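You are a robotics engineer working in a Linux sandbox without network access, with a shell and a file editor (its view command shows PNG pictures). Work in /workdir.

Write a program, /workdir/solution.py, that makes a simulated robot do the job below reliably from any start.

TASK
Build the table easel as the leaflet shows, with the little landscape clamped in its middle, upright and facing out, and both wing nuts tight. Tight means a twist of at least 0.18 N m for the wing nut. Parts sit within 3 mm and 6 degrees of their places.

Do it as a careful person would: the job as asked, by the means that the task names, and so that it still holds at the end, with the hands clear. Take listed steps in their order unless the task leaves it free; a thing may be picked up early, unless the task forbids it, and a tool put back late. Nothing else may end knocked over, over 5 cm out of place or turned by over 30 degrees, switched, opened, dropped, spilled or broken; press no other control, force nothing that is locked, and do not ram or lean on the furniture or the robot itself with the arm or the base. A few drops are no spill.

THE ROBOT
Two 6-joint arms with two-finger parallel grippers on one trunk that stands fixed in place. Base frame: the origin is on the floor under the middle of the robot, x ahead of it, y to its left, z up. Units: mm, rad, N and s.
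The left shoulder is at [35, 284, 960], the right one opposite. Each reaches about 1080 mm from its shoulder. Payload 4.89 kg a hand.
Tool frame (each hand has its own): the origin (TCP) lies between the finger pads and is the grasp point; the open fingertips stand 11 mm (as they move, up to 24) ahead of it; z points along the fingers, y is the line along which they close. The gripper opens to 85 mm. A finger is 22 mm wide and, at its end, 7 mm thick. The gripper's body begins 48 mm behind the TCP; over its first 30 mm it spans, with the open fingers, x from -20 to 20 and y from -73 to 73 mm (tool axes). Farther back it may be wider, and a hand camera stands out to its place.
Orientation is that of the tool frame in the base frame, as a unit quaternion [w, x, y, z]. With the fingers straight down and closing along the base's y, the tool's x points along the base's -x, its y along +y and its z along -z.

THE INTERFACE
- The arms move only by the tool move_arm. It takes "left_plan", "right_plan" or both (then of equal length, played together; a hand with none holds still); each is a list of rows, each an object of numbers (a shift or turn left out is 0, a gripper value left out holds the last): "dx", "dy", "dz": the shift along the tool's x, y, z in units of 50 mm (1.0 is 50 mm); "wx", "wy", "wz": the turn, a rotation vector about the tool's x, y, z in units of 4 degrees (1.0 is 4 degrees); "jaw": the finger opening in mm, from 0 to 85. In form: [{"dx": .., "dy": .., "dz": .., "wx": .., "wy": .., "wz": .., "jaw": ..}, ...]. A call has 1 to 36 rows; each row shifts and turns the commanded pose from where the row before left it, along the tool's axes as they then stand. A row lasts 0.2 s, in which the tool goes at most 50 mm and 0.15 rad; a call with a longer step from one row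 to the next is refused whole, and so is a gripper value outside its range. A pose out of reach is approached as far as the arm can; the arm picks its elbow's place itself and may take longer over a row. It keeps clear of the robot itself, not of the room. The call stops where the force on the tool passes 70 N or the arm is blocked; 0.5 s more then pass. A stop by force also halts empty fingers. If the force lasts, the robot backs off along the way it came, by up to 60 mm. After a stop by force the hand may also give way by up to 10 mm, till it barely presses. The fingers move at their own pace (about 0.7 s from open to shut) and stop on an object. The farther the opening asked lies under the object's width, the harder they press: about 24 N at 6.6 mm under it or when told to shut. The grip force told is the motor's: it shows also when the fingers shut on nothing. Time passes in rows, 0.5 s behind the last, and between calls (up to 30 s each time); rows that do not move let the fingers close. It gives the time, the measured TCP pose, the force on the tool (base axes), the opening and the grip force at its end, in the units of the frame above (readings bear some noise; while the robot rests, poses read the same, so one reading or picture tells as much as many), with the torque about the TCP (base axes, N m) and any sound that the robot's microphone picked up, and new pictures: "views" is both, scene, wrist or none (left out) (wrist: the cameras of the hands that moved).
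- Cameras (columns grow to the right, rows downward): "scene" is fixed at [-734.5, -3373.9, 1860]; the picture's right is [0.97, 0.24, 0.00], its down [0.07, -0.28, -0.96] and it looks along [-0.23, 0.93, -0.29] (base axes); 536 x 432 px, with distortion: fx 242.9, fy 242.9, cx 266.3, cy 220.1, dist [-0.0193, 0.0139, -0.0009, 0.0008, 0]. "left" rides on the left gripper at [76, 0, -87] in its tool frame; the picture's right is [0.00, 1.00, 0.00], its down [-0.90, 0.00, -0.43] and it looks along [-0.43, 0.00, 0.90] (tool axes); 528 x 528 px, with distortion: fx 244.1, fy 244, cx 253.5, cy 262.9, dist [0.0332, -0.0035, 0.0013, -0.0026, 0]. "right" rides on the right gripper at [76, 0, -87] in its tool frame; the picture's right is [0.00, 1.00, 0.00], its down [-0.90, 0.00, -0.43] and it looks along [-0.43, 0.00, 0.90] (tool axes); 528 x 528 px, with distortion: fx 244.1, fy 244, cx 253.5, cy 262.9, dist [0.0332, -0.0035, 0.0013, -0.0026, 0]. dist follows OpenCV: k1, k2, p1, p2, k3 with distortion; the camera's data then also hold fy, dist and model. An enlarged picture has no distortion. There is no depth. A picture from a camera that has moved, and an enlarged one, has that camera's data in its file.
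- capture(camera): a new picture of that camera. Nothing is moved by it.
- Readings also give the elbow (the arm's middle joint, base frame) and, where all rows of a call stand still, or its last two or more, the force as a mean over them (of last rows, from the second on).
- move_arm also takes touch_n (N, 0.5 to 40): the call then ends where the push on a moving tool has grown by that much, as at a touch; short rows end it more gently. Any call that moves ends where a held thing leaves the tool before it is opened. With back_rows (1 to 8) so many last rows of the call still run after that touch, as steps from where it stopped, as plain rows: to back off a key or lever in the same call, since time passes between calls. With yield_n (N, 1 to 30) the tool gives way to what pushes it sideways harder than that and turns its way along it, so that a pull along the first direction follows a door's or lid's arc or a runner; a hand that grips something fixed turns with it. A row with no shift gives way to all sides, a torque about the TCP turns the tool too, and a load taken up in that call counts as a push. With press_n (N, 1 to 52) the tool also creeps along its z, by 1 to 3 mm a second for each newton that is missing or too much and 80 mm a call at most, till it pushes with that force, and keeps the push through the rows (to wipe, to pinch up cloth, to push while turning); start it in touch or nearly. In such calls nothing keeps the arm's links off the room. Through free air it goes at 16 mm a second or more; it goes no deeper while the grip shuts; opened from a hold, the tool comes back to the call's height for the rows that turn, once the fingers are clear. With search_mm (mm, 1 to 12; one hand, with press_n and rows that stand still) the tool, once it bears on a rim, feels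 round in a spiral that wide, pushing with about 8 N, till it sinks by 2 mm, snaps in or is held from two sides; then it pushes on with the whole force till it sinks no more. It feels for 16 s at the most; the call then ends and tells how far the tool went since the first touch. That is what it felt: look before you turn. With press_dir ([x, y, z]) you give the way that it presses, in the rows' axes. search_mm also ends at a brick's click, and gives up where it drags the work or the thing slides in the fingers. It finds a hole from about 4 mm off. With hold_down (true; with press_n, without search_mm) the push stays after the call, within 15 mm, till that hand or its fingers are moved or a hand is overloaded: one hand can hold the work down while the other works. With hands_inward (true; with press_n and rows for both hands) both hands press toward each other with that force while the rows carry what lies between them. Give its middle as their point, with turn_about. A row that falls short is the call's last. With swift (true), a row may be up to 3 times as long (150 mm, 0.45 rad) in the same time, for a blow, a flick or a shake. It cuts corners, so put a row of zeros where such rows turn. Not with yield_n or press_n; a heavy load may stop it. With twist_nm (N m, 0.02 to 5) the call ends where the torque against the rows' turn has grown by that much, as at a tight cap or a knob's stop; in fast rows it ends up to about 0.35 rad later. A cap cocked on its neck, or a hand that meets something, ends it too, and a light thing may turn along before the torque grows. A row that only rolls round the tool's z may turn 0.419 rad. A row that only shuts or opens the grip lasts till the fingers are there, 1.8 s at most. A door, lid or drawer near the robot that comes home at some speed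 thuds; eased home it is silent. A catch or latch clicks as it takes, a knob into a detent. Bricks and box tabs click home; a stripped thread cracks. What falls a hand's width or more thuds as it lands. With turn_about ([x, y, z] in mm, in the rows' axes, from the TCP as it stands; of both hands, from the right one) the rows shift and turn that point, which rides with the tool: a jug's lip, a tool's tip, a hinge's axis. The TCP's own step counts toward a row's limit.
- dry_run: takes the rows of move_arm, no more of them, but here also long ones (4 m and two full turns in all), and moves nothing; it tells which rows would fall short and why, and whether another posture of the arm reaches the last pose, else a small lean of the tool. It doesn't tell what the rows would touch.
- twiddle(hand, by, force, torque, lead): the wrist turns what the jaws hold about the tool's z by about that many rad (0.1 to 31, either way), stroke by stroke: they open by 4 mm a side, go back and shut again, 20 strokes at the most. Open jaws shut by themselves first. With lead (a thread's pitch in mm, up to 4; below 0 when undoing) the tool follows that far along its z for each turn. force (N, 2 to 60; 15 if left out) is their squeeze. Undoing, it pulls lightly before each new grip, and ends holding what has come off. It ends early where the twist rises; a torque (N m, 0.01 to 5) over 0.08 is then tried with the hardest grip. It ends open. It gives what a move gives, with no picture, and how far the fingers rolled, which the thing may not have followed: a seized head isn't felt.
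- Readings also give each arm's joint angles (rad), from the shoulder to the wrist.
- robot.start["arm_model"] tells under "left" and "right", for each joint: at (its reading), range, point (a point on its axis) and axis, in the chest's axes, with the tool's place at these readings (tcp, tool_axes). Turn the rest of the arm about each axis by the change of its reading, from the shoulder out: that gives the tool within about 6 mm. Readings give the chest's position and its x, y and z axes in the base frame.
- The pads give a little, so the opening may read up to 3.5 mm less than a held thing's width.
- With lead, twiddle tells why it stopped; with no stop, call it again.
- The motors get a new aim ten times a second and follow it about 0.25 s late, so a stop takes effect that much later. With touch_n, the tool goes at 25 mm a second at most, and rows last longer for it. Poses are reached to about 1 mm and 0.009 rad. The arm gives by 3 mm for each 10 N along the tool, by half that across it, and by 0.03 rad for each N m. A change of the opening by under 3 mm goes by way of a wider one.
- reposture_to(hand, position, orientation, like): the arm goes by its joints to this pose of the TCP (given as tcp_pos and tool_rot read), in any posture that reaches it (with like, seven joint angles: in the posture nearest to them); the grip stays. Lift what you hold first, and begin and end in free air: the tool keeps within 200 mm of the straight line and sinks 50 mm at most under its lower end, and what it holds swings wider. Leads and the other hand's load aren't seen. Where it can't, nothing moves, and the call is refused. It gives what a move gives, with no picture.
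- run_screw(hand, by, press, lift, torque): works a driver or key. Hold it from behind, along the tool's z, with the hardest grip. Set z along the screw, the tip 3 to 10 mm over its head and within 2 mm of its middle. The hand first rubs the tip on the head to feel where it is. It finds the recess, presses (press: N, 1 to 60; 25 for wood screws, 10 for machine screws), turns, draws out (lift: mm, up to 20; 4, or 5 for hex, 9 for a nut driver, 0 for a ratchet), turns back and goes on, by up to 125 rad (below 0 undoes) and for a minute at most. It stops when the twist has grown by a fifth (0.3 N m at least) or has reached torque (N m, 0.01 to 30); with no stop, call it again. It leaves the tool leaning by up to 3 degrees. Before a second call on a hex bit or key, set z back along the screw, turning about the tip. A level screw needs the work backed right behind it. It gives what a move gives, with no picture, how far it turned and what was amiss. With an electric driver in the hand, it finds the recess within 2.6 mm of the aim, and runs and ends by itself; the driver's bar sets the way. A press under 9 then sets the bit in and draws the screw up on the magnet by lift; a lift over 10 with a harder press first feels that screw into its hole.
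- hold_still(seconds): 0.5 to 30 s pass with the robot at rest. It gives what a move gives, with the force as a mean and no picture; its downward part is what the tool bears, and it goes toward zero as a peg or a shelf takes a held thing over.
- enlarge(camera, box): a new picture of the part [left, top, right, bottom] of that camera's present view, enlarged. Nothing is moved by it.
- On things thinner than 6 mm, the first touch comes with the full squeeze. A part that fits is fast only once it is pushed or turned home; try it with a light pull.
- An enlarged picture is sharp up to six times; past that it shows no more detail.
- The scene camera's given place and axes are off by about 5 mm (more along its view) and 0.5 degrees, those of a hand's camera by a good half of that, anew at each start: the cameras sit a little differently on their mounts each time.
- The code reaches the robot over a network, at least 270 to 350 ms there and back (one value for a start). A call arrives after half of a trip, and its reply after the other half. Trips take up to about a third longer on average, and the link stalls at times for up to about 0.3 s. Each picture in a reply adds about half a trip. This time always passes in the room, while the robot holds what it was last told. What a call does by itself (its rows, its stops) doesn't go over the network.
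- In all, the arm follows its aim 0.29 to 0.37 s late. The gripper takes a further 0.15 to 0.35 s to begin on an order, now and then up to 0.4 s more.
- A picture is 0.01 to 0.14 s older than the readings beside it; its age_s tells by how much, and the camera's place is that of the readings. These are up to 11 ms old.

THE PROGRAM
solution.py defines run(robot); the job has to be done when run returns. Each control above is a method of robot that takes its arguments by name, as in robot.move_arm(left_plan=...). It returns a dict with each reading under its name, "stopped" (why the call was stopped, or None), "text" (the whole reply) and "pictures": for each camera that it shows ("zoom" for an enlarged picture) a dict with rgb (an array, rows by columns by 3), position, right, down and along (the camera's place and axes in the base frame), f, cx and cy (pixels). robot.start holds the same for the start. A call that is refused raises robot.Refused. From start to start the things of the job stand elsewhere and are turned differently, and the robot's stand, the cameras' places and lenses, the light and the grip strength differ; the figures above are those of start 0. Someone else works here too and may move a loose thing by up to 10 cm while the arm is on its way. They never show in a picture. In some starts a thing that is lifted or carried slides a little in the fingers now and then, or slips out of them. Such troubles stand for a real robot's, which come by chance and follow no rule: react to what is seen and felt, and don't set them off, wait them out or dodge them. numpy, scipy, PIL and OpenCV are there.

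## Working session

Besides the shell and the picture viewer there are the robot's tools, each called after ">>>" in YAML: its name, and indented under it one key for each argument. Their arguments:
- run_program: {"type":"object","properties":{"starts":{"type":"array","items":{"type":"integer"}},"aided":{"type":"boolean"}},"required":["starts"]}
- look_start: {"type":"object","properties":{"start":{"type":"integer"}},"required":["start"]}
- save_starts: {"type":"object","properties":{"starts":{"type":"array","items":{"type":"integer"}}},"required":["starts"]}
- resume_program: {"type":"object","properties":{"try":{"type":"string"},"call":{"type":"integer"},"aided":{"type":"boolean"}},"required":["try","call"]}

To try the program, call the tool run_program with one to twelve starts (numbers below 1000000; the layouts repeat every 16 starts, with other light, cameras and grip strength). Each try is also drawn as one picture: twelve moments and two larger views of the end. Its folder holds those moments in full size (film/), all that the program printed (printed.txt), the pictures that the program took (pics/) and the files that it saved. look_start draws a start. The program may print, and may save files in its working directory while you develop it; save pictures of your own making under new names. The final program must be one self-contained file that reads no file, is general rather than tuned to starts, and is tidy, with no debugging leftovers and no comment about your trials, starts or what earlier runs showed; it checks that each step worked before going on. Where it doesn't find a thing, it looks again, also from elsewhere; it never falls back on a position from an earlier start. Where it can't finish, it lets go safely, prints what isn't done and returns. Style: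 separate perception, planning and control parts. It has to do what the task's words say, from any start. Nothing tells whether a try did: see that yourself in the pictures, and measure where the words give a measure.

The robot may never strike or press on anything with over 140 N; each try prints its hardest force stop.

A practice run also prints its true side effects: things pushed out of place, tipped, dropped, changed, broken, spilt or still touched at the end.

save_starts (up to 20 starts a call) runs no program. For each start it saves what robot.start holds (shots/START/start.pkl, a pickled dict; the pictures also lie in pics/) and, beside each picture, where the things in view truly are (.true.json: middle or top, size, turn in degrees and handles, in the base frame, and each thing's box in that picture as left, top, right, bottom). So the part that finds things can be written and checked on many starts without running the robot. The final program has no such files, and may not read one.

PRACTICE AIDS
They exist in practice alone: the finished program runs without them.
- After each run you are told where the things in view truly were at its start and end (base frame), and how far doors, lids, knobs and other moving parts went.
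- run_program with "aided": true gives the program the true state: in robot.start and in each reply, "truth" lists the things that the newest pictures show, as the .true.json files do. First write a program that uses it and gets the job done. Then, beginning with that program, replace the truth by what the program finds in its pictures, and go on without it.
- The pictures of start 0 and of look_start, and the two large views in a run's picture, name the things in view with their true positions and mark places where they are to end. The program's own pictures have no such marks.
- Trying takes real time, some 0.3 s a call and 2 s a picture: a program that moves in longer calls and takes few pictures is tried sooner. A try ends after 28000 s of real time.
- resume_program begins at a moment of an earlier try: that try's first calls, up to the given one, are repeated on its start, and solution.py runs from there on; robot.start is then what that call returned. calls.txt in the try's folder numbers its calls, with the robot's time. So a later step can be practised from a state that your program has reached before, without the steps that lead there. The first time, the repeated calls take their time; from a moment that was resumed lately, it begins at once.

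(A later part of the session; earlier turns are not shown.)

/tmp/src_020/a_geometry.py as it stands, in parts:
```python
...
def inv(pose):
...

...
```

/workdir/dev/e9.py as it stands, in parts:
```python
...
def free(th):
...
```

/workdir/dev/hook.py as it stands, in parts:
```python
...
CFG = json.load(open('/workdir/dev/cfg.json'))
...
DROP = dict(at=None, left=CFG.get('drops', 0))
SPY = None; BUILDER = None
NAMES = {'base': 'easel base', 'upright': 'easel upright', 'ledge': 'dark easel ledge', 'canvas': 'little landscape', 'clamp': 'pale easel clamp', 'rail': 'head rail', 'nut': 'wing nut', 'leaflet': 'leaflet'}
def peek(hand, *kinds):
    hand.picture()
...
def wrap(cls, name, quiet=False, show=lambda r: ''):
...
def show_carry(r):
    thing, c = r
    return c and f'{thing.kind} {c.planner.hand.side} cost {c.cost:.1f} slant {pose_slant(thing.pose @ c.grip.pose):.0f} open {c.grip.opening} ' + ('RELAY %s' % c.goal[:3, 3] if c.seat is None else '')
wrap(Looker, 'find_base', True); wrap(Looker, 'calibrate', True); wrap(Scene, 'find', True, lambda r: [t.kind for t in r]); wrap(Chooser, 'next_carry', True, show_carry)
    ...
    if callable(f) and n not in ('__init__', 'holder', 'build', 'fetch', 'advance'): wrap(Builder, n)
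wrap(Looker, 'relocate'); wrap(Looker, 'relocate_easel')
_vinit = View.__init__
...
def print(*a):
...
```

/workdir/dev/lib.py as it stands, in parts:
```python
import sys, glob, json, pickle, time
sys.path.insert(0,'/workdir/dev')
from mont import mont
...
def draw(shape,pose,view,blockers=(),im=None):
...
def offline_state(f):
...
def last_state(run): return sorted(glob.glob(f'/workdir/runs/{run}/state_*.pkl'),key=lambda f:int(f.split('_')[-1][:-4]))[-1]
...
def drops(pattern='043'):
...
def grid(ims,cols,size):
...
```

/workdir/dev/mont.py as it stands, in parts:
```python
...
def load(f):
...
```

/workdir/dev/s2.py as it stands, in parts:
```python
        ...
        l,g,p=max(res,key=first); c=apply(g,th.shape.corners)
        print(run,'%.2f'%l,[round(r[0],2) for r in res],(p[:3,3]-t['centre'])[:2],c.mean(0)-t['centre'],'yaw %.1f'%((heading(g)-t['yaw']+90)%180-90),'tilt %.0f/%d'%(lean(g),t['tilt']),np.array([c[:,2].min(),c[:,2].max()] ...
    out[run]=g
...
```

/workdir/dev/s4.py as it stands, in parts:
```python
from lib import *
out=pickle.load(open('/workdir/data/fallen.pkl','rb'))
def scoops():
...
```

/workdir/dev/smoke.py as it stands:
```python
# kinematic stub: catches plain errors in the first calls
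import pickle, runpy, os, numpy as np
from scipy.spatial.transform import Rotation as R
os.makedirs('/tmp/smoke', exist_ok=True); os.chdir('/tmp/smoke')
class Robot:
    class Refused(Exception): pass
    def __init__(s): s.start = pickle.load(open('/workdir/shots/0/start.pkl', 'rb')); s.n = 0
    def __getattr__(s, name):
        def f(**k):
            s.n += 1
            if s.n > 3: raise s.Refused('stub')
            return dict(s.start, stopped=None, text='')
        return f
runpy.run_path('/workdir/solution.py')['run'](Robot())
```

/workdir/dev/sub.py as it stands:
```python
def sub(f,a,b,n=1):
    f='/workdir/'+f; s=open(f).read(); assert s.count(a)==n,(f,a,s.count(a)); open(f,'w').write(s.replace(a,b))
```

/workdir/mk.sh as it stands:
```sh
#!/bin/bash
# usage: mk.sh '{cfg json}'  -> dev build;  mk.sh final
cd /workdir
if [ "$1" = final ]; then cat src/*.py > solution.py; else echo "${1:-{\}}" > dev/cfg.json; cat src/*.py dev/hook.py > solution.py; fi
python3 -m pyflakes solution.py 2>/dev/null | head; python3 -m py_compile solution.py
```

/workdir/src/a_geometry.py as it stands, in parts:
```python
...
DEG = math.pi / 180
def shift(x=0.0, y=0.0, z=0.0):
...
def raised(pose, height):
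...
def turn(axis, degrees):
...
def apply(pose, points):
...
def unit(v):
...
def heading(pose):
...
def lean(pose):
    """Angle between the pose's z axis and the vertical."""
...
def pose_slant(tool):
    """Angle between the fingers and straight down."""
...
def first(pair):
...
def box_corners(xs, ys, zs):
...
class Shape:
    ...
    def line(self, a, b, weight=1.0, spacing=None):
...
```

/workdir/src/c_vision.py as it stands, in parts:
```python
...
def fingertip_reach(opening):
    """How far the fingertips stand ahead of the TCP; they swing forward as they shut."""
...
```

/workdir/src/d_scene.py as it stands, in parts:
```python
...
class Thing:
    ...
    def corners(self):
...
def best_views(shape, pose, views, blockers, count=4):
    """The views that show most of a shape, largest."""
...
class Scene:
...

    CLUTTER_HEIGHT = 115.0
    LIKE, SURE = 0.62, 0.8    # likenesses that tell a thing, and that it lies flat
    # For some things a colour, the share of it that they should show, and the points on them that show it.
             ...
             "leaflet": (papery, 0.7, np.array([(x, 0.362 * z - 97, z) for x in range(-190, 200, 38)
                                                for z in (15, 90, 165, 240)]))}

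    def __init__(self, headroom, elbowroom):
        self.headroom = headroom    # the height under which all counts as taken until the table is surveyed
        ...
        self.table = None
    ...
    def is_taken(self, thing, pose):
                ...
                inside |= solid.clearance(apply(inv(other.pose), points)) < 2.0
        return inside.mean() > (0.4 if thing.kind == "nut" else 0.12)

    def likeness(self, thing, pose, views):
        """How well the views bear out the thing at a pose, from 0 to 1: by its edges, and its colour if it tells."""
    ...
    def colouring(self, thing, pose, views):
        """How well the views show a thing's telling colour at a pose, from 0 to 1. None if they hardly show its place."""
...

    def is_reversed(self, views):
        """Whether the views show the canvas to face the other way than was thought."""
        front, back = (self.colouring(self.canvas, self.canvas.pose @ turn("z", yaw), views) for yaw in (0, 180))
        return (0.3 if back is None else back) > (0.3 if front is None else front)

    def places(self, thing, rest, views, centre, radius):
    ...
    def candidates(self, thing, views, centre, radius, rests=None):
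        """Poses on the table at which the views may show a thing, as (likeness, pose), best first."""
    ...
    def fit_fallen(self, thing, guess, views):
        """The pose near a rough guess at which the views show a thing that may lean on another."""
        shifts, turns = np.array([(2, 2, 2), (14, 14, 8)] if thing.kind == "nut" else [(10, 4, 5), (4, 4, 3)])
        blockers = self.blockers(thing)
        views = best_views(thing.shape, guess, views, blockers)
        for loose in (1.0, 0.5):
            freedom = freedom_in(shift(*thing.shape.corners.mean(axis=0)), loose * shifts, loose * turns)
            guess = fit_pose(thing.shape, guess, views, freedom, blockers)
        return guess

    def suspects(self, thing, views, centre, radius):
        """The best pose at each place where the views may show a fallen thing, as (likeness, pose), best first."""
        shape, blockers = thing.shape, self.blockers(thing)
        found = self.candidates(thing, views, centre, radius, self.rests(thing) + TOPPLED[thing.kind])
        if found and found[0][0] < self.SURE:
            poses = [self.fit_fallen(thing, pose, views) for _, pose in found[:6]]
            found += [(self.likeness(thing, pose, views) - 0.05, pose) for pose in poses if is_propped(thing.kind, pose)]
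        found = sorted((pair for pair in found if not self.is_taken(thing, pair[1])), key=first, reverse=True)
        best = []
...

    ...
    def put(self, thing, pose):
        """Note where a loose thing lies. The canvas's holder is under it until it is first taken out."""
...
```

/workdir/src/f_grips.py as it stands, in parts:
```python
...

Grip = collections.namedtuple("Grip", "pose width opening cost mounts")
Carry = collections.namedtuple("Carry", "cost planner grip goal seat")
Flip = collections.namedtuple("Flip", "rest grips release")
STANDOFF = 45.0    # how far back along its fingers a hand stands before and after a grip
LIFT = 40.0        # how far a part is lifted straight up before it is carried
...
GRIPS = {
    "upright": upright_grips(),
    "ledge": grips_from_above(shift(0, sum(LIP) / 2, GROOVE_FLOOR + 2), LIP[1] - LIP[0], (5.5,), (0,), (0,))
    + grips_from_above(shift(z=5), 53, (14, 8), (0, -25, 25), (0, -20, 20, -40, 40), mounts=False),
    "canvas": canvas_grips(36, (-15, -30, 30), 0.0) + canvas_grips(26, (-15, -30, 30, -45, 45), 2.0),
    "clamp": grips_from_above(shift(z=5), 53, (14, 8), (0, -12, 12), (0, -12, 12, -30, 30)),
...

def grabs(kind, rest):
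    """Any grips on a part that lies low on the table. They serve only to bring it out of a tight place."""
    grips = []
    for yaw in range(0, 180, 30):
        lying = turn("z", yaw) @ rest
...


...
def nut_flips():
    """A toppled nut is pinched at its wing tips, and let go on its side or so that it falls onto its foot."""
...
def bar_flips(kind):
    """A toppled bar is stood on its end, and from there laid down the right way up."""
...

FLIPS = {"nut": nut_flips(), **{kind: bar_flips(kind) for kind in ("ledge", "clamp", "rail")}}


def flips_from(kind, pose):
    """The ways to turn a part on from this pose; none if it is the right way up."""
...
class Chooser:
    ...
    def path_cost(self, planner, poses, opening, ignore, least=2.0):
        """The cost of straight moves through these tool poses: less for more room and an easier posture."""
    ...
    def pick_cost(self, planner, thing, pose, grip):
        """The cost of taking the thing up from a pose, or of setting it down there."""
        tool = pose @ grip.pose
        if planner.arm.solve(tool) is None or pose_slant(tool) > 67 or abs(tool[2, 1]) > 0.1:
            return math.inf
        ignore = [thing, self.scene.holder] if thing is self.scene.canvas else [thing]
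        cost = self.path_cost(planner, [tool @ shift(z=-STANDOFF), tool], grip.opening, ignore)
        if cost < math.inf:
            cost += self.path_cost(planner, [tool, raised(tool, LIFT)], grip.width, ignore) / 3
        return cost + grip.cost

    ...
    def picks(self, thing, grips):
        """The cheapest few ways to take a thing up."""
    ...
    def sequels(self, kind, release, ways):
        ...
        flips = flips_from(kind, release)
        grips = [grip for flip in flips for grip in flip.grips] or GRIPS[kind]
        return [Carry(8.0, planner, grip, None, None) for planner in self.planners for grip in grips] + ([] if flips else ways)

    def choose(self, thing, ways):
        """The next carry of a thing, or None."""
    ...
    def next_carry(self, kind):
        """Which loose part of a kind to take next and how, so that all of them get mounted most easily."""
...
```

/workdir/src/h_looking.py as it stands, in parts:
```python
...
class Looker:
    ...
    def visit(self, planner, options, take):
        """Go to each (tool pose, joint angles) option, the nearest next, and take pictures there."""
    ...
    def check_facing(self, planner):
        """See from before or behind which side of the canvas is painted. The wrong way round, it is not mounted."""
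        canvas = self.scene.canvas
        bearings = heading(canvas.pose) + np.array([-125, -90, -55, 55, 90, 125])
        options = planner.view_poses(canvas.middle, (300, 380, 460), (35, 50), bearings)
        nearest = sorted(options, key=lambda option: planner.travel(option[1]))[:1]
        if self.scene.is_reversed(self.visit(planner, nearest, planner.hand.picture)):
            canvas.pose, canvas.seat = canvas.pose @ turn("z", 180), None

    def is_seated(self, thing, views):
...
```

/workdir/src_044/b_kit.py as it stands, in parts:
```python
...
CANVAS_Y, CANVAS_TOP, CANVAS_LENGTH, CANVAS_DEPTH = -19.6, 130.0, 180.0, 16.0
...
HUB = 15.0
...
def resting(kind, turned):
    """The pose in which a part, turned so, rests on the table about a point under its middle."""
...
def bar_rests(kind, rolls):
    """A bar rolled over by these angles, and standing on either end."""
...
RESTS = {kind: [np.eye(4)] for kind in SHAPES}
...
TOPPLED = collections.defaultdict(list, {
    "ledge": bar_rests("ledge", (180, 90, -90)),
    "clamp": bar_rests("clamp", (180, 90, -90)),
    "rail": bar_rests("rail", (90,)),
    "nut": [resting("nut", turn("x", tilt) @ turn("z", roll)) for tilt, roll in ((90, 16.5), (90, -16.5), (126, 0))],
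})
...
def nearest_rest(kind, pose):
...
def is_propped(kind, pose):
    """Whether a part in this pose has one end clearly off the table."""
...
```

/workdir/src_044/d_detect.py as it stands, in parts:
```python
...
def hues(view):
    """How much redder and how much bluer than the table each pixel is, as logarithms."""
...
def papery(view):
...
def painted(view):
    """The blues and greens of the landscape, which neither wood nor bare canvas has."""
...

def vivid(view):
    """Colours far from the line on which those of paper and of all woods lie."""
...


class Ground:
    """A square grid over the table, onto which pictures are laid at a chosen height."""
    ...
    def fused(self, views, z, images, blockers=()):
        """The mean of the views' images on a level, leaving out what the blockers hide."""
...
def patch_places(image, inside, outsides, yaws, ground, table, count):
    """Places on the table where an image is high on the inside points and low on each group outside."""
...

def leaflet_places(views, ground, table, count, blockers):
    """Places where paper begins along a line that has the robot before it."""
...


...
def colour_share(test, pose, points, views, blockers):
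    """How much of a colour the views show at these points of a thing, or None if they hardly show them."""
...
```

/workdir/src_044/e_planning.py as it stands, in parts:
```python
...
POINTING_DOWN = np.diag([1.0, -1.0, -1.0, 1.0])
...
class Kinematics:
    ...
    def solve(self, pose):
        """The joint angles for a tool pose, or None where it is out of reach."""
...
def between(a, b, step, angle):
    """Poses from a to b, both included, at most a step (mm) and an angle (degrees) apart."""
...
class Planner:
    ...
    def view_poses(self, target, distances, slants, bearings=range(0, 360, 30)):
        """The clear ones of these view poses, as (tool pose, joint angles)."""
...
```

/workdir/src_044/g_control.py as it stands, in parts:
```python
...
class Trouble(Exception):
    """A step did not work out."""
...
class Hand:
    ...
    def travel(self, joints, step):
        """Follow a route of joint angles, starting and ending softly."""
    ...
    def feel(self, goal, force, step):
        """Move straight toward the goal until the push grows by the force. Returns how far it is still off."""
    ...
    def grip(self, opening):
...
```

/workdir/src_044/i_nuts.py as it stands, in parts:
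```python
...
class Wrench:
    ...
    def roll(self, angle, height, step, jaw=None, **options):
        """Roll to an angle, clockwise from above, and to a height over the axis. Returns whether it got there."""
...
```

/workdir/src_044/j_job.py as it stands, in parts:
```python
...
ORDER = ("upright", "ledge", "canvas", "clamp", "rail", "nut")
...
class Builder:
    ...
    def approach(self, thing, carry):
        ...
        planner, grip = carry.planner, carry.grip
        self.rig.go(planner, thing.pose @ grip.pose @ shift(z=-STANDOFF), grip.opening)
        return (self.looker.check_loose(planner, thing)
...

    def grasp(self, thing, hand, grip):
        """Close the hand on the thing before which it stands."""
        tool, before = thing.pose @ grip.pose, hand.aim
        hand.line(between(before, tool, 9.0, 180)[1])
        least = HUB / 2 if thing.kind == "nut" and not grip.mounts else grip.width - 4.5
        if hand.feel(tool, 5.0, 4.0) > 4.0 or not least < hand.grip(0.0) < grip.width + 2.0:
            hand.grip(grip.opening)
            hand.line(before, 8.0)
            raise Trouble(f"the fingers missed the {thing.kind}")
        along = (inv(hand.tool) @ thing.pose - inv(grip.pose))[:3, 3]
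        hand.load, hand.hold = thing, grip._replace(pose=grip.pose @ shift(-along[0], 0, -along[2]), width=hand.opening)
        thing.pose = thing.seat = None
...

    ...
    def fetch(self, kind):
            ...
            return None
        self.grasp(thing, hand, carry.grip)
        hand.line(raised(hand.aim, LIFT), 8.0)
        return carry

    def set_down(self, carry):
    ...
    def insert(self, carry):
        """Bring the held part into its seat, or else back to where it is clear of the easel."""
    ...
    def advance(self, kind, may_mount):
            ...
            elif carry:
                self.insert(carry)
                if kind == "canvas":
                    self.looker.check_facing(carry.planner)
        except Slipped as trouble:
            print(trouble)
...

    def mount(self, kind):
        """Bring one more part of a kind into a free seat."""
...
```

View /workdir/pics/t.png

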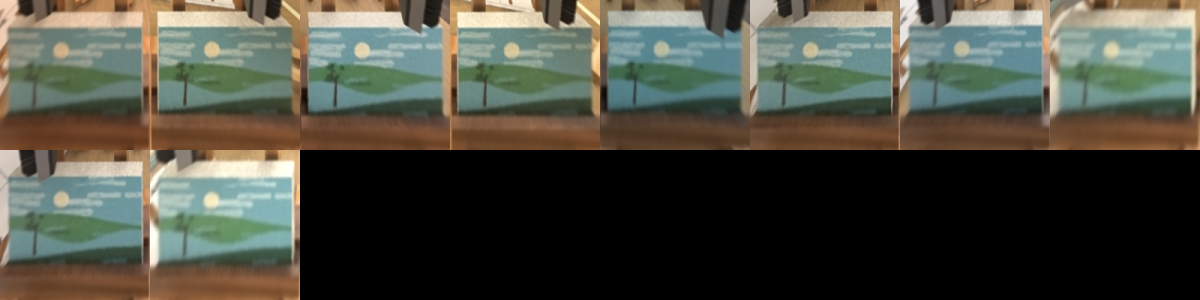

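```bash
cd /workdir && cp -r src src_045 && cat > /tmp/e1.py <<'E'
import sys; sys.path.insert(0,'/workdir/dev')
from sub import sub
sub('src/b_kit.py','''    "clamp": bar_rests("clamp", (180, 90, -90)),
''','''    "canvas": bar_rests("canvas", (180, 90, -90)),
    "clamp": bar_rests("clamp", (180, 90, -90)),
''')
sub('src/d_detect.py','''def vivid(view):''','''def bluish(view):
    return hues(view)[1]


def vivid(view):''')
sub('src/d_detect.py','''def leaflet_places(''','''def canvas_places(views, ground, table, count, blockers):
    """Places where the canvas may lie on its face or its back, on the table or on other things."""
    image = ground.fused(views, table + 28, [np.maximum(papery(view), painted(view)) for view in views], blockers)
    along, across = np.linspace(-80, 80, 9), np.linspace(-55, 55, 6)
    outside = np.vstack([box_corners((-100, 100), across, (0,)), box_corners(along, (-75, 75), (0,))])
    return patch_places(image, box_corners(along, across, (0,)), [outside], range(0, 180, 5), ground, table, count)


def leaflet_places(''')
sub('src/d_scene.py','''(0.4 if thing.kind == "nut" else 0.12)''','''(0.4 if thing.kind in ("nut", "canvas") else 0.12)''')
sub('src/d_scene.py','''    def is_reversed(self, views):
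        """Whether the views show the canvas to face the other way than was thought."""
        front, back = (self.colouring(self.canvas, self.canvas.pose @ turn("z", yaw), views) for yaw in (0, 180))
        return (0.3 if back is None else back) > (0.3 if front is None else front)
''','''    def turn_canvas(self, views):
        """Set the canvas's pose by its painting: paint in front and sky above. Returns whether that turned it."""
        canvas, pose = self.canvas, self.canvas.pose
        front, back = (self.colouring(canvas, pose @ turn("z", yaw), views) for yaw in (0, 180))
        if (0.3 if back is None else back) > (0.3 if front is None else front):
            pose = pose @ turn("z", 180)
        inverted = pose @ shift(z=canvas.shape.high[2]) @ turn("y", 180)
        sky, land = (colour_share(bluish, way, self.SKY, views, self.blockers()) for way in (pose, inverted))
        if sky is not None and land is not None and land > sky + 0.03:
            pose = inverted
        if pose is canvas.pose:
            return False
        self.put(canvas, pose)
        canvas.seat = None
        return True
''')
sub('src/d_scene.py','''                                                for z in (15, 90, 165, 240)]))}
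''','''                                                for z in (15, 90, 165, 240)]))}
    SKY = box_corners(range(-70, 71, 20), (-8.2,), (80, 106, 112))
''')
sub('src/d_scene.py','''        shifts, turns = np.array([(2, 2, 2), (14, 14, 8)] if thing.kind == "nut" else [(10, 4, 5), (4, 4, 3)])
        blockers = self.blockers(thing)
        views = best_views(thing.shape, guess, views, blockers)
        for loose in (1.0, 0.5):
''','''        doubts = {"nut": [(2, 2, 2), (14, 14, 8)], "canvas": [(6, 9, 6), (11, 3, 8)]}
        shifts, turns = np.array(doubts.get(thing.kind, [(10, 4, 5), (4, 4, 3)]))
        blockers = self.blockers(thing)
        views = best_views(thing.shape, guess, views, blockers)
        for loose in (1.0, 0.5, 0.25) if thing is self.canvas else (1.0, 0.5):
''')
sub('src/d_scene.py','''    def suspects(self, thing, views, centre, radius):
        """The best pose at each place where the views may show a fallen thing, as (likeness, pose), best first."""
        shape, blockers = thing.shape, self.blockers(thing)
        found = self.candidates(thing, views, centre, radius, self.rests(thing) + TOPPLED[thing.kind])
        if found and found[0][0] < self.SURE:
            poses = [self.fit_fallen(thing, pose, views) for _, pose in found[:6]]
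            found += [(self.likeness(thing, pose, views) - 0.05, pose) for pose in poses if is_propped(thing.kind, pose)]
''','''    def fallen_part(self, part, views, centre, radius):
        """Poses at which the views may show a part that has toppled or leans on another, as (likeness, pose)."""
        found = self.candidates(part, views, centre, radius, self.rests(part) + TOPPLED[part.kind])
        if found and found[0][0] < self.SURE:
            poses = [self.fit_fallen(part, pose, views) for _, pose in found[:6]]
            found += [(self.likeness(part, pose, views) - 0.05, pose) for pose in poses if is_propped(part.kind, pose)]
        return found

    def fallen_canvas(self, canvas, views, centre, radius):
        """The same for the canvas, which is so large that it mostly comes to lie on other things."""
        face_down, _, on_end = TOPPLED["canvas"][1:4]
        found = self.candidates(canvas, views, centre, radius, self.rests(canvas) + [on_end])
        if not found or found[0][0] < self.SURE:
            places = canvas_places(views, Ground(centre, radius + 100, 4.0), self.table, 2, self.blockers(canvas))
            rests = [raised(face_down, 12)] + [resting("canvas", turn("x", tilt)) for tilt in (55, 125)]
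            guesses = [pose for _, pose in found[:3]] + [place @ rest for place in places for rest in rests]
            poses = [self.fit_fallen(canvas, guess, views) for guess in guesses]
            poses += [pose @ turn("z", 180) for pose in poses]
            found += [(self.likeness(canvas, pose, views), pose) for pose in poses]
        return found

    def suspects(self, thing, views, centre, radius):
        """The best pose at each place where the views may show a fallen thing, as (likeness, pose), best first."""
        shape, blockers = thing.shape, self.blockers(thing)
        search = self.fallen_part if thing is not self.canvas else self.fallen_canvas if self.holder_empty else self.candidates
        found = search(thing, views, centre, radius)
''')
sub('src/h_looking.py','''        """See from before or behind which side of the canvas is painted. The wrong way round, it is not mounted."""
        canvas = self.scene.canvas
        bearings = heading(canvas.pose) + np.array([-125, -90, -55, 55, 90, 125])
        options = planner.view_poses(canvas.middle, (300, 380, 460), (35, 50), bearings)
        nearest = sorted(options, key=lambda option: planner.travel(option[1]))[:1]
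        if self.scene.is_reversed(self.visit(planner, nearest, planner.hand.picture)):
            canvas.pose, canvas.seat = canvas.pose @ turn("z", 180), None
''','''        """See which way round the canvas is, from before it if the arm gets there. If wrong, it is not mounted."""
        canvas = self.scene.canvas
        options = planner.view_poses(canvas.middle, (300, 380, 460), (35, 50))

        def effort(option):
            eye = (option[0] @ planner.hand.mount.camera)[:3, 3]
            frontal = unit(canvas.middle - eye) @ canvas.pose[:3, 1]
            return abs(frontal) < 0.45, frontal < 0, planner.travel(option[1])

        for _ in range(2):
            if not self.scene.turn_canvas(self.visit(planner, sorted(options, key=effort)[:1], planner.hand.picture)):
                break
''')
sub('src/f_grips.py','''Grip = collections.namedtuple("Grip", "pose width opening cost mounts")''',
'''# A grip's pose is the tool's in the part's frame; its tip is how the part turns as the fingers shut.
Grip = collections.namedtuple("Grip", "pose width opening cost mounts tip", defaults=[np.eye(4)])''')
sub('src/f_grips.py','''def grabs(kind, rest):
    """Any grips on a part that lies low on the table. They serve only to bring it out of a tight place."""
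    grips = []
''','''def rim_grips(skews, depths):
    """Grips all round the canvas's rim. Skew ones get at it where it lies low, and tip it up as they shut."""
    spots = []
    for quarter in range(4):
        length, height = np.roll((CANVAS_LENGTH, CANVAS_TOP), quarter)
        edge = shift(z=CANVAS_TOP / 2) @ turn("y", 90 * quarter) @ shift(z=height / 2)
        spots += [(edge @ shift(share * (length / 2 - 14)), abs(share)) for share in (-1, -0.5, 0, 0.5, 1)]
        spots.append((edge @ shift(length / 2) @ turn("y", 45) @ shift(z=-6), 1.0))
    grips = []
    for (spot, cost), side, skew, depth, flip in itertools.product(spots, (0, 180), skews, depths, (0, 180)):
        sine, cosine, pointing = math.sin(skew * DEG), math.cos(skew * DEG), turn("z", flip) @ POINTING_DOWN
        width, spot = (CANVAS_DEPTH + depth * sine) / cosine, spot @ turn("z", side)
        closing = (spot @ shift(y=-CANVAS_DEPTH / 2) @ turn("x", -skew)
                   @ shift(0, width / 2, fingertip_reach(width) - depth) @ pointing)
        shut = spot @ shift(z=fingertip_reach(CANVAS_DEPTH) - (depth + depth * cosine + width * sine) / 2) @ pointing
        if skew or not side:
            grips.append(Grip(shut, CANVAS_DEPTH, round(width + 8), cost + skew / 10 + 30 / depth, False, closing @ inv(shut)))
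    return grips


def dip(thing, grip):
    """How far a hand must rise before a thing that its grip tips up hangs free."""
    return (thing.corners - apply(thing.pose @ grip.tip, thing.shape.corners))[:, 2].max()


def grabs(kind, rest):
    """Any grips on a part that lies low on the table. They serve only to bring it out of a tight place."""
    grips = rim_grips((0, 24), (20,)) if kind == "canvas" else []
''')
sub('src/f_grips.py','''FLIPS = {"nut": nut_flips(), **{kind: bar_flips(kind) for kind in ("ledge", "clamp", "rail")}}
''','''def canvas_flips():
    """A fallen canvas is stood on whichever edge it can be, and from there turned by quarters till it is upright."""
    upright, (inverted, *flat, left, right) = RESTS["canvas"][0], TOPPLED["canvas"]
    lying, standing = rim_grips((0, 12, 24, 34, 44), (20, 12)), rim_grips((0,), (32, 20))
    steps = [(rest, lying, release) for rest in flat for release in (upright, left, right, inverted)]
    steps += [step for end in (left, right) for step in ((inverted, standing, end), (end, standing, upright))]
    return [Flip(rest, [grip for grip in grips if pose_slant(release @ grip.pose) < 66], release)
            for rest, grips, release in steps]


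FLIPS = {"nut": nut_flips(), "canvas": canvas_flips(), **{kind: bar_flips(kind) for kind in ("ledge", "clamp", "rail")}}
''')
sub('src/f_grips.py','''        tool = pose @ grip.pose
        if planner.arm.solve(tool) is None or pose_slant(tool) > 67 or abs(tool[2, 1]) > 0.1:
            return math.inf
        ignore = [thing, self.scene.holder] if thing is self.scene.canvas else [thing]
        cost = self.path_cost(planner, [tool @ shift(z=-STANDOFF), tool], grip.opening, ignore)
        if cost < math.inf:
            cost += self.path_cost(planner, [tool, raised(tool, LIFT)], grip.width, ignore) / 3
''','''        taking = pose is thing.pose
        tool = (pose @ grip.tip if taking else pose) @ grip.pose
        if pose_slant(tool) > 67 or abs(tool[2, 1]) > 0.1 and thing.kind != "canvas" or planner.arm.solve(tool) is None:
            return math.inf
        cost = self.path_cost(planner, [tool @ shift(z=-STANDOFF), tool], grip.opening, [thing])
        if cost < math.inf:
            lifted = raised(tool, LIFT + (dip(thing, grip) if taking else 0))
            cost += self.path_cost(planner, [tool, lifted], grip.width, [thing]) / 3
''')
sub('src/f_grips.py','''        grips = [grip for flip in flips for grip in flip.grips] or GRIPS[kind]
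        return [Carry(8.0, planner, grip, None, None) for planner in self.planners for grip in grips] + ([] if flips else ways)
''','''        grips = [grip for flip in flips for grip in flip.grips] or GRIPS[kind]
        cost = 8.0 + lean(release) / 15 * (kind == "canvas")
        return [Carry(cost, planner, grip, None, None) for planner in self.planners for grip in grips] + ([] if flips else ways)
''')
sub('src/j_job.py','''thing.pose @ grip.pose @ shift(z=-STANDOFF), grip.opening)''','''thing.pose @ grip.tip @ grip.pose @ shift(z=-STANDOFF), grip.opening)''')
sub('src/j_job.py','''        tool, before = thing.pose @ grip.pose, hand.aim
        hand.line(between(before, tool, 9.0, 180)[1])
        least = HUB / 2 if thing.kind == "nut" and not grip.mounts else grip.width - 4.5
        if hand.feel(tool, 5.0, 4.0) > 4.0 or not least < hand.grip(0.0) < grip.width + 2.0:
            hand.grip(grip.opening)
            hand.line(before, 8.0)
            raise Trouble(f"the fingers missed the {thing.kind}")
        along = (inv(hand.tool) @ thing.pose - inv(grip.pose))[:3, 3]
''','''        tool, before, rise = thing.pose @ grip.tip @ grip.pose, hand.aim, dip(thing, grip)
        hand.line(between(before, tool, 9.0, 180)[1])
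        reached = hand.feel(tool, 5.0, 4.0) < 4.0
        if reached:
            hand.grip(0.0)
            if rise > 1.0:
                hand.line(raised(hand.aim, rise), 6.0)
        least = HUB / 2 if thing.kind == "nut" and not grip.mounts else grip.width - 4.5
        if not reached or not least < hand.opening < grip.width + 2.0:
            hand.grip(grip.opening)
            hand.line(before, 8.0)
            raise Trouble(f"the fingers missed the {thing.kind}")
        along = (inv(hand.tool) @ raised(thing.pose @ grip.tip, rise) - inv(grip.pose))[:3, 3]
''')
sub('src/j_job.py','''        self.grasp(thing, hand, carry.grip)
        hand.line(''','''        self.grasp(thing, hand, carry.grip)
        if kind == "canvas" and carry.seat is None:
            thing.rest = nearest_rest(kind, carry.goal)
        hand.line(''')
sub('src/j_job.py','''                self.insert(carry)
                if kind == "canvas":
                    self.looker.check_facing(carry.planner)
''','''                self.insert(carry)
            if carry and kind == "canvas":
                self.looker.check_facing(carry.planner)
''')
E
python3 /tmp/e1.py && cd dev && cat > s6.py <<'E'
from lib import *
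ims=[]; out={}
for run,b,d,V,W in drops():
    t=d['truth']; sc=b.scene; th=sc.canvas; th.pose=None; t0=time.time()
    for p in b.rig.planners: p.hand.load=None
    S=sc.suspects(th,V,np.r_[d['near'][:2],sc.table],240)
    l,g=S[0]; c=apply(g,th.shape.corners); sc.put(th,g); tu=sc.turn_canvas(V)
    print(run[4:],[round(float(s[0]),2) for s in S[:3]],c.mean(0)-t['centre'],'tilt %.0f/%d'%(lean(th.pose),t['tilt']),'yaw %.0f/%.0f'%(heading(th.pose),t['yaw']),'frontup %.1f'%-th.pose[2,1],tu,'%.0fs'%(time.time()-t0),end=' '); t0=time.time()
    ims.append(draw(th.shape,g,V[-1],sc.blockers(th)))
    _,cy=b.chooser.next_carry('canvas')
    print(cy and (cy.planner.hand.side,round(cy.cost,1),cy.grip.opening,cy.goal is not None and round(lean(cy.goal))),'%.0fs'%(time.time()-t0))
grid(ims,4,400)
E
export OMP_NUM_THREADS=1; python3 s6.py
```

```text
start131 [0.76, 0.48, 0.2] [ 0.75 -1.42  0.24] tilt 83/97 yaw 95/-85 frontup -1.0 False 8s None 2s
start132 [0.93, 0.41, 0.23] [-0.62  0.23 -0.64] tilt 0/0 yaw -32/-32 frontup -0.0 False 6s ('right', np.float64(6.2), 32.0, False) 1s
start135 [0.53, 0.52, 0.44] [-34.05  10.01   4.25] tilt 91/5 yaw 142/-44 frontup 0.0 True 9s ('right', np.float64(17.4), 24, 90) 1s
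start136 [0.98, 0.42, 0.52] [-0.   -0.75  0.68] tilt 107/106 yaw -88/-88 frontup 1.0 False 8s ('right', np.float64(21.8), 50, 90) 2s
start137 [0.79, 0.21, 0.19] [-0.29  0.41  0.92] tilt 91/90 yaw 58/-122 frontup -1.0 False 9s None 2s
start138 [0.71, 0.4, 0.2] [-0.12 -0.12 -0.82] tilt 89/89 yaw 3/3 frontup -1.0 False 10s None 2s
start139 [0.77, 0.3, 0.29] [-0.21 -0.83  0.33] tilt 83/98 yaw 93/-87 frontup -1.0 False 8s None 2s
start141 [0.94, 0.4, 0.28] [ 0.37  0.01 -1.54] tilt 0/0 yaw -32/-32 frontup -0.0 False 7s ('right', np.float64(4.9), 32.0, 0) 2s
start142 [0.8, 0.44, 0.34] [-0.69 -1.21  0.  ] tilt 102/102 yaw -90/-90 frontup 1.0 False 10s ('right', np.float64(30.7), 50, 180) 2s
start144 [0.96, 0.41, 0.32] [-0.39  0.03  0.4 ] tilt 0/0 yaw -56/-56 frontup -0.0 False 6s ('right', np.float64(7.4), 32.0, False) 1s
```

View /workdir/pics/t.png

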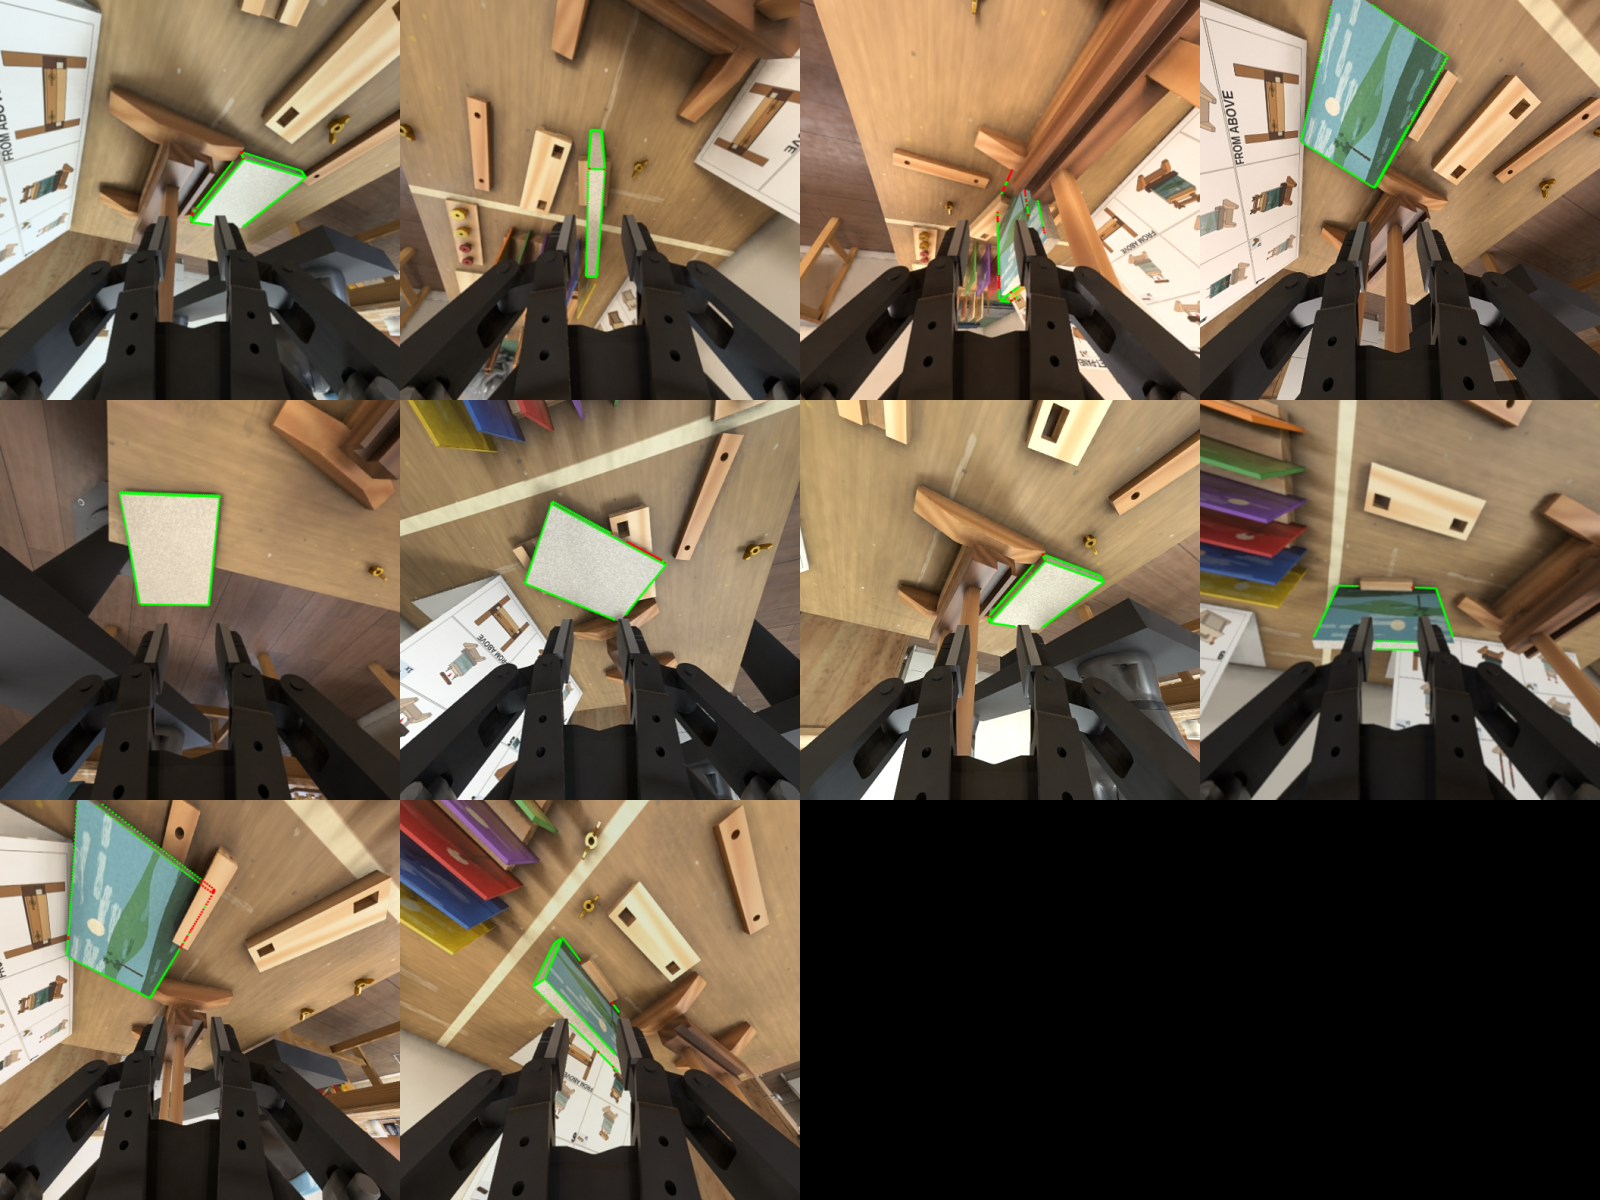

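```bash
cd /workdir/dev && export OMP_NUM_THREADS=1; python3 s4.py 2>&1 | sed 's/np.float64//g' | cut -c1-220; cat > s7.py <<'E'
from lib import *
out=pickle.load(open('/workdir/data/fallen.pkl','rb'))
for run,p in sorted(out.items()):
    b=offline_state(last_state(run)); sc=b.scene; th=sc.canvas; sc.put(th,p); t0=time.time()
    for pl in b.rig.planners: pl.hand.load=None
    n=[len(b.chooser.picks(th,f.grips)) for f in flips_from('canvas',p)]
    _,cy=b.chooser.next_carry('canvas')
    print(run,n,cy and (cy.planner.hand.side,round(float(cy.cost),1),cy.grip.opening,cy.goal is not None and round(lean(cy.goal))),'%.0fs'%(time.time()-t0), th.corners[:,2].min()-sc.table)
E
python3 s7.py
```

```text
041_start118 tilt 90 18 {'things': 356, 'reach': 4, 'path': 6} [(4.4, 'r', 60, (0, -38, 0, 30, 180, 12)), (5.0, 'r', 48, (0, -38, 0, 42, 180, 12))]
041_start119 tilt 90 66 {'reach': 12, 'path': 8, 'things': 114} [(3.0, 'l', 52, (3, 51, 0, 30, 0, 12)), (3.0, 'l', 52, (3, 51, 0, 30, 0, 20))]
041_start122 tilt 95 14 {'things': 352, 'path': 10, 'reach': 12} [(4.7, 'r', 43, (2, 38, 0, 42, 0, 12)), (4.7, 'r', 43, (2, 38, 0, 42, 180, 12))]
041_start123 tilt 48 67 {'things': 298, 'reach': 157, 'path': 16} [(0.3, 'r', 62, (0, 90, 45, 0, 180, 12)), (0.3, 'r', 62, (1, 65, 45, 0, 0, 12))]
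041_start124 tilt 8 122 {'reach': 128, 'things': 168, 'path': 30} [(0.0, 'l', 8, (0, -76, 0, 0, 0, 12)), (0.0, 'l', 8, (0, -76, 0, 0, 0, 20))]
041_start126 tilt 104 3 {'things': 232, 'reach': 4, 'path': 1} [(4.2, 'r', 34, (2, 0, 0, 42, 0, 12)), (4.9, 'r', 34, (2, 0, 0, 42, 0, 20))]
041_start127 tilt 103 6 {'things': 198, 'reach': 18, 'path': 2} [(5.0, 'r', 35, (2, 76, 0, 42, 180, 12)), (5.2, 'r', 35, (2, 76, 0, 42, 0, 12))]
041_start129 tilt 103 22 {'things': 220, 'reach': 15, 'path': 7} [(2.5, 'r', 62, (2, -76, 0, 15, 0, 12)), (2.5, 'r', 62, (2, -76, 0, 15, 180, 12))]
043_start131 tilt 83 0 {'things': 48} []
043_start135 tilt 5 156 {'things': 106, 'reach': 164, 'path': 22} [(0.0, 'r', 5, (0, -76, 0, 0, 0, 12)), (0.0, 'r', 5, (0, -76, 0, 0, 0, 20))]
043_start136 tilt 106 23 {'things': 282, 'reach': 23} [(4.1, 'r', 44, (2, -38, 0, 30, 0, 12)), (4.2, 'r', 50, (3, 0, 0, 42, 0, 12))]
043_start137 tilt 90 0 {} []
043_start138 tilt 89 2 {'things': 358, 'path': 3, 'reach': 5} [(8.0, 'r', 47, (3, 65, 45, 42, 0, 12)), (8.0, 'r', 47, (3, 65, 45, 42, 180, 12))]
043_start139 tilt 82 0 {'things': 52} []
043_start142 tilt 102 2 {'reach': 7, 'things': 222, 'path': 1} [(6.5, 'r', 36, (2, -38, 0, 42, 0, 20)), (7.8, 'r', 36, (2, -38, 0, 42, 0, 12))]
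041_start118 [6, 8, 0, 0] ('right', 10.4, 35, 0) 4s 24.18092941491068
041_start119 [8, 8, 0, 0] ('right', 8.3, 41, 0) 5s 0.2632141537295638
041_start122 [0, 0, 2, 8] ('right', 25.1, 50, 90) 3s 15.015896327363976
041_start123 [8, 8, 8, 0] ('right', 5.5, 24, 0) 4s -1.2476641801482629
041_start124 [] ('left', 2.4, 32.0, False) 1s -0.430973115849838
041_start126 [0, 0, 0, 4] ('right', 29.1, 42, 180) 3s -0.21761245065943058
041_start127 [0, 0, 0, 8] ('right', 30.3, 42, 180) 3s -0.4532892946751872
041_start129 [0, 0, 0, 8] ('right', 26.8, 34, 180) 3s -0.22390258723862644
043_start131 [0, 0, 0, 0] None 2s 0.5442432944023494
043_start135 [] ('right', 2.4, 32.0, False) 1s 14.645138959639326
043_start136 [0, 2, 0, 8] ('right', 22.8, 42, 90) 3s 0.191312085872255
043_start137 [0, 0, 0, 0] None 3s -0.8542340920123479
043_start138 [0, 0, 0, 0] None 2s 19.831576488412566
043_start139 [0, 0, 0, 0] None 2s -0.9127300400763261
043_start142 [0, 0, 0, 2] ('right', 30.1, 50, 180) 2s -0.5550875927581274
```

```bash
cd /workdir && python3 - <<'E'
import sys; sys.path.insert(0,'/workdir/dev')
from sub import sub
sub('dev/hook.py',"SPY = None; BUILDER = None\n","SPY = None; BUILDER = None\nif CFG.get('until'): ORDER = ORDER[:ORDER.index(CFG['until']) + 1]\n")
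sub('dev/hook.py',"wrap(Looker, 'relocate');","wrap(Scene, 'suspects', True, lambda r: [(round(float(l), 2), apply(p, (0, 0, 0)), round(lean(p))) for l, p in r[:3]]); wrap(Scene, 'turn_canvas', True, str); wrap(Looker, 'relocate');")
sub('dev/hook.py',"slant {pose_slant(thing.pose @ c.grip.pose):.0f} open {c.grip.opening} ' + ('RELAY %s' % c.goal[:3, 3]","slant {pose_slant(thing.pose @ c.grip.tip @ c.grip.pose):.0f} open {c.grip.opening} lean {lean(thing.pose):.0f} ' + ('RELAY %s lean %.0f' % (c.goal[:3, 3], lean(c.goal))")
E
./mk.sh '{"drops":1,"until":"canvas"}' && python3 dev/smoke.py | tail -3; df -h /workdir | tail -1
```

```text
stub
Not done: upright not mounted; upright not mounted; ledge not mounted; canvas not mounted
calls 3 cpu 1 real 0
/dev/vda        252G  5.4G   76G   7% /
```

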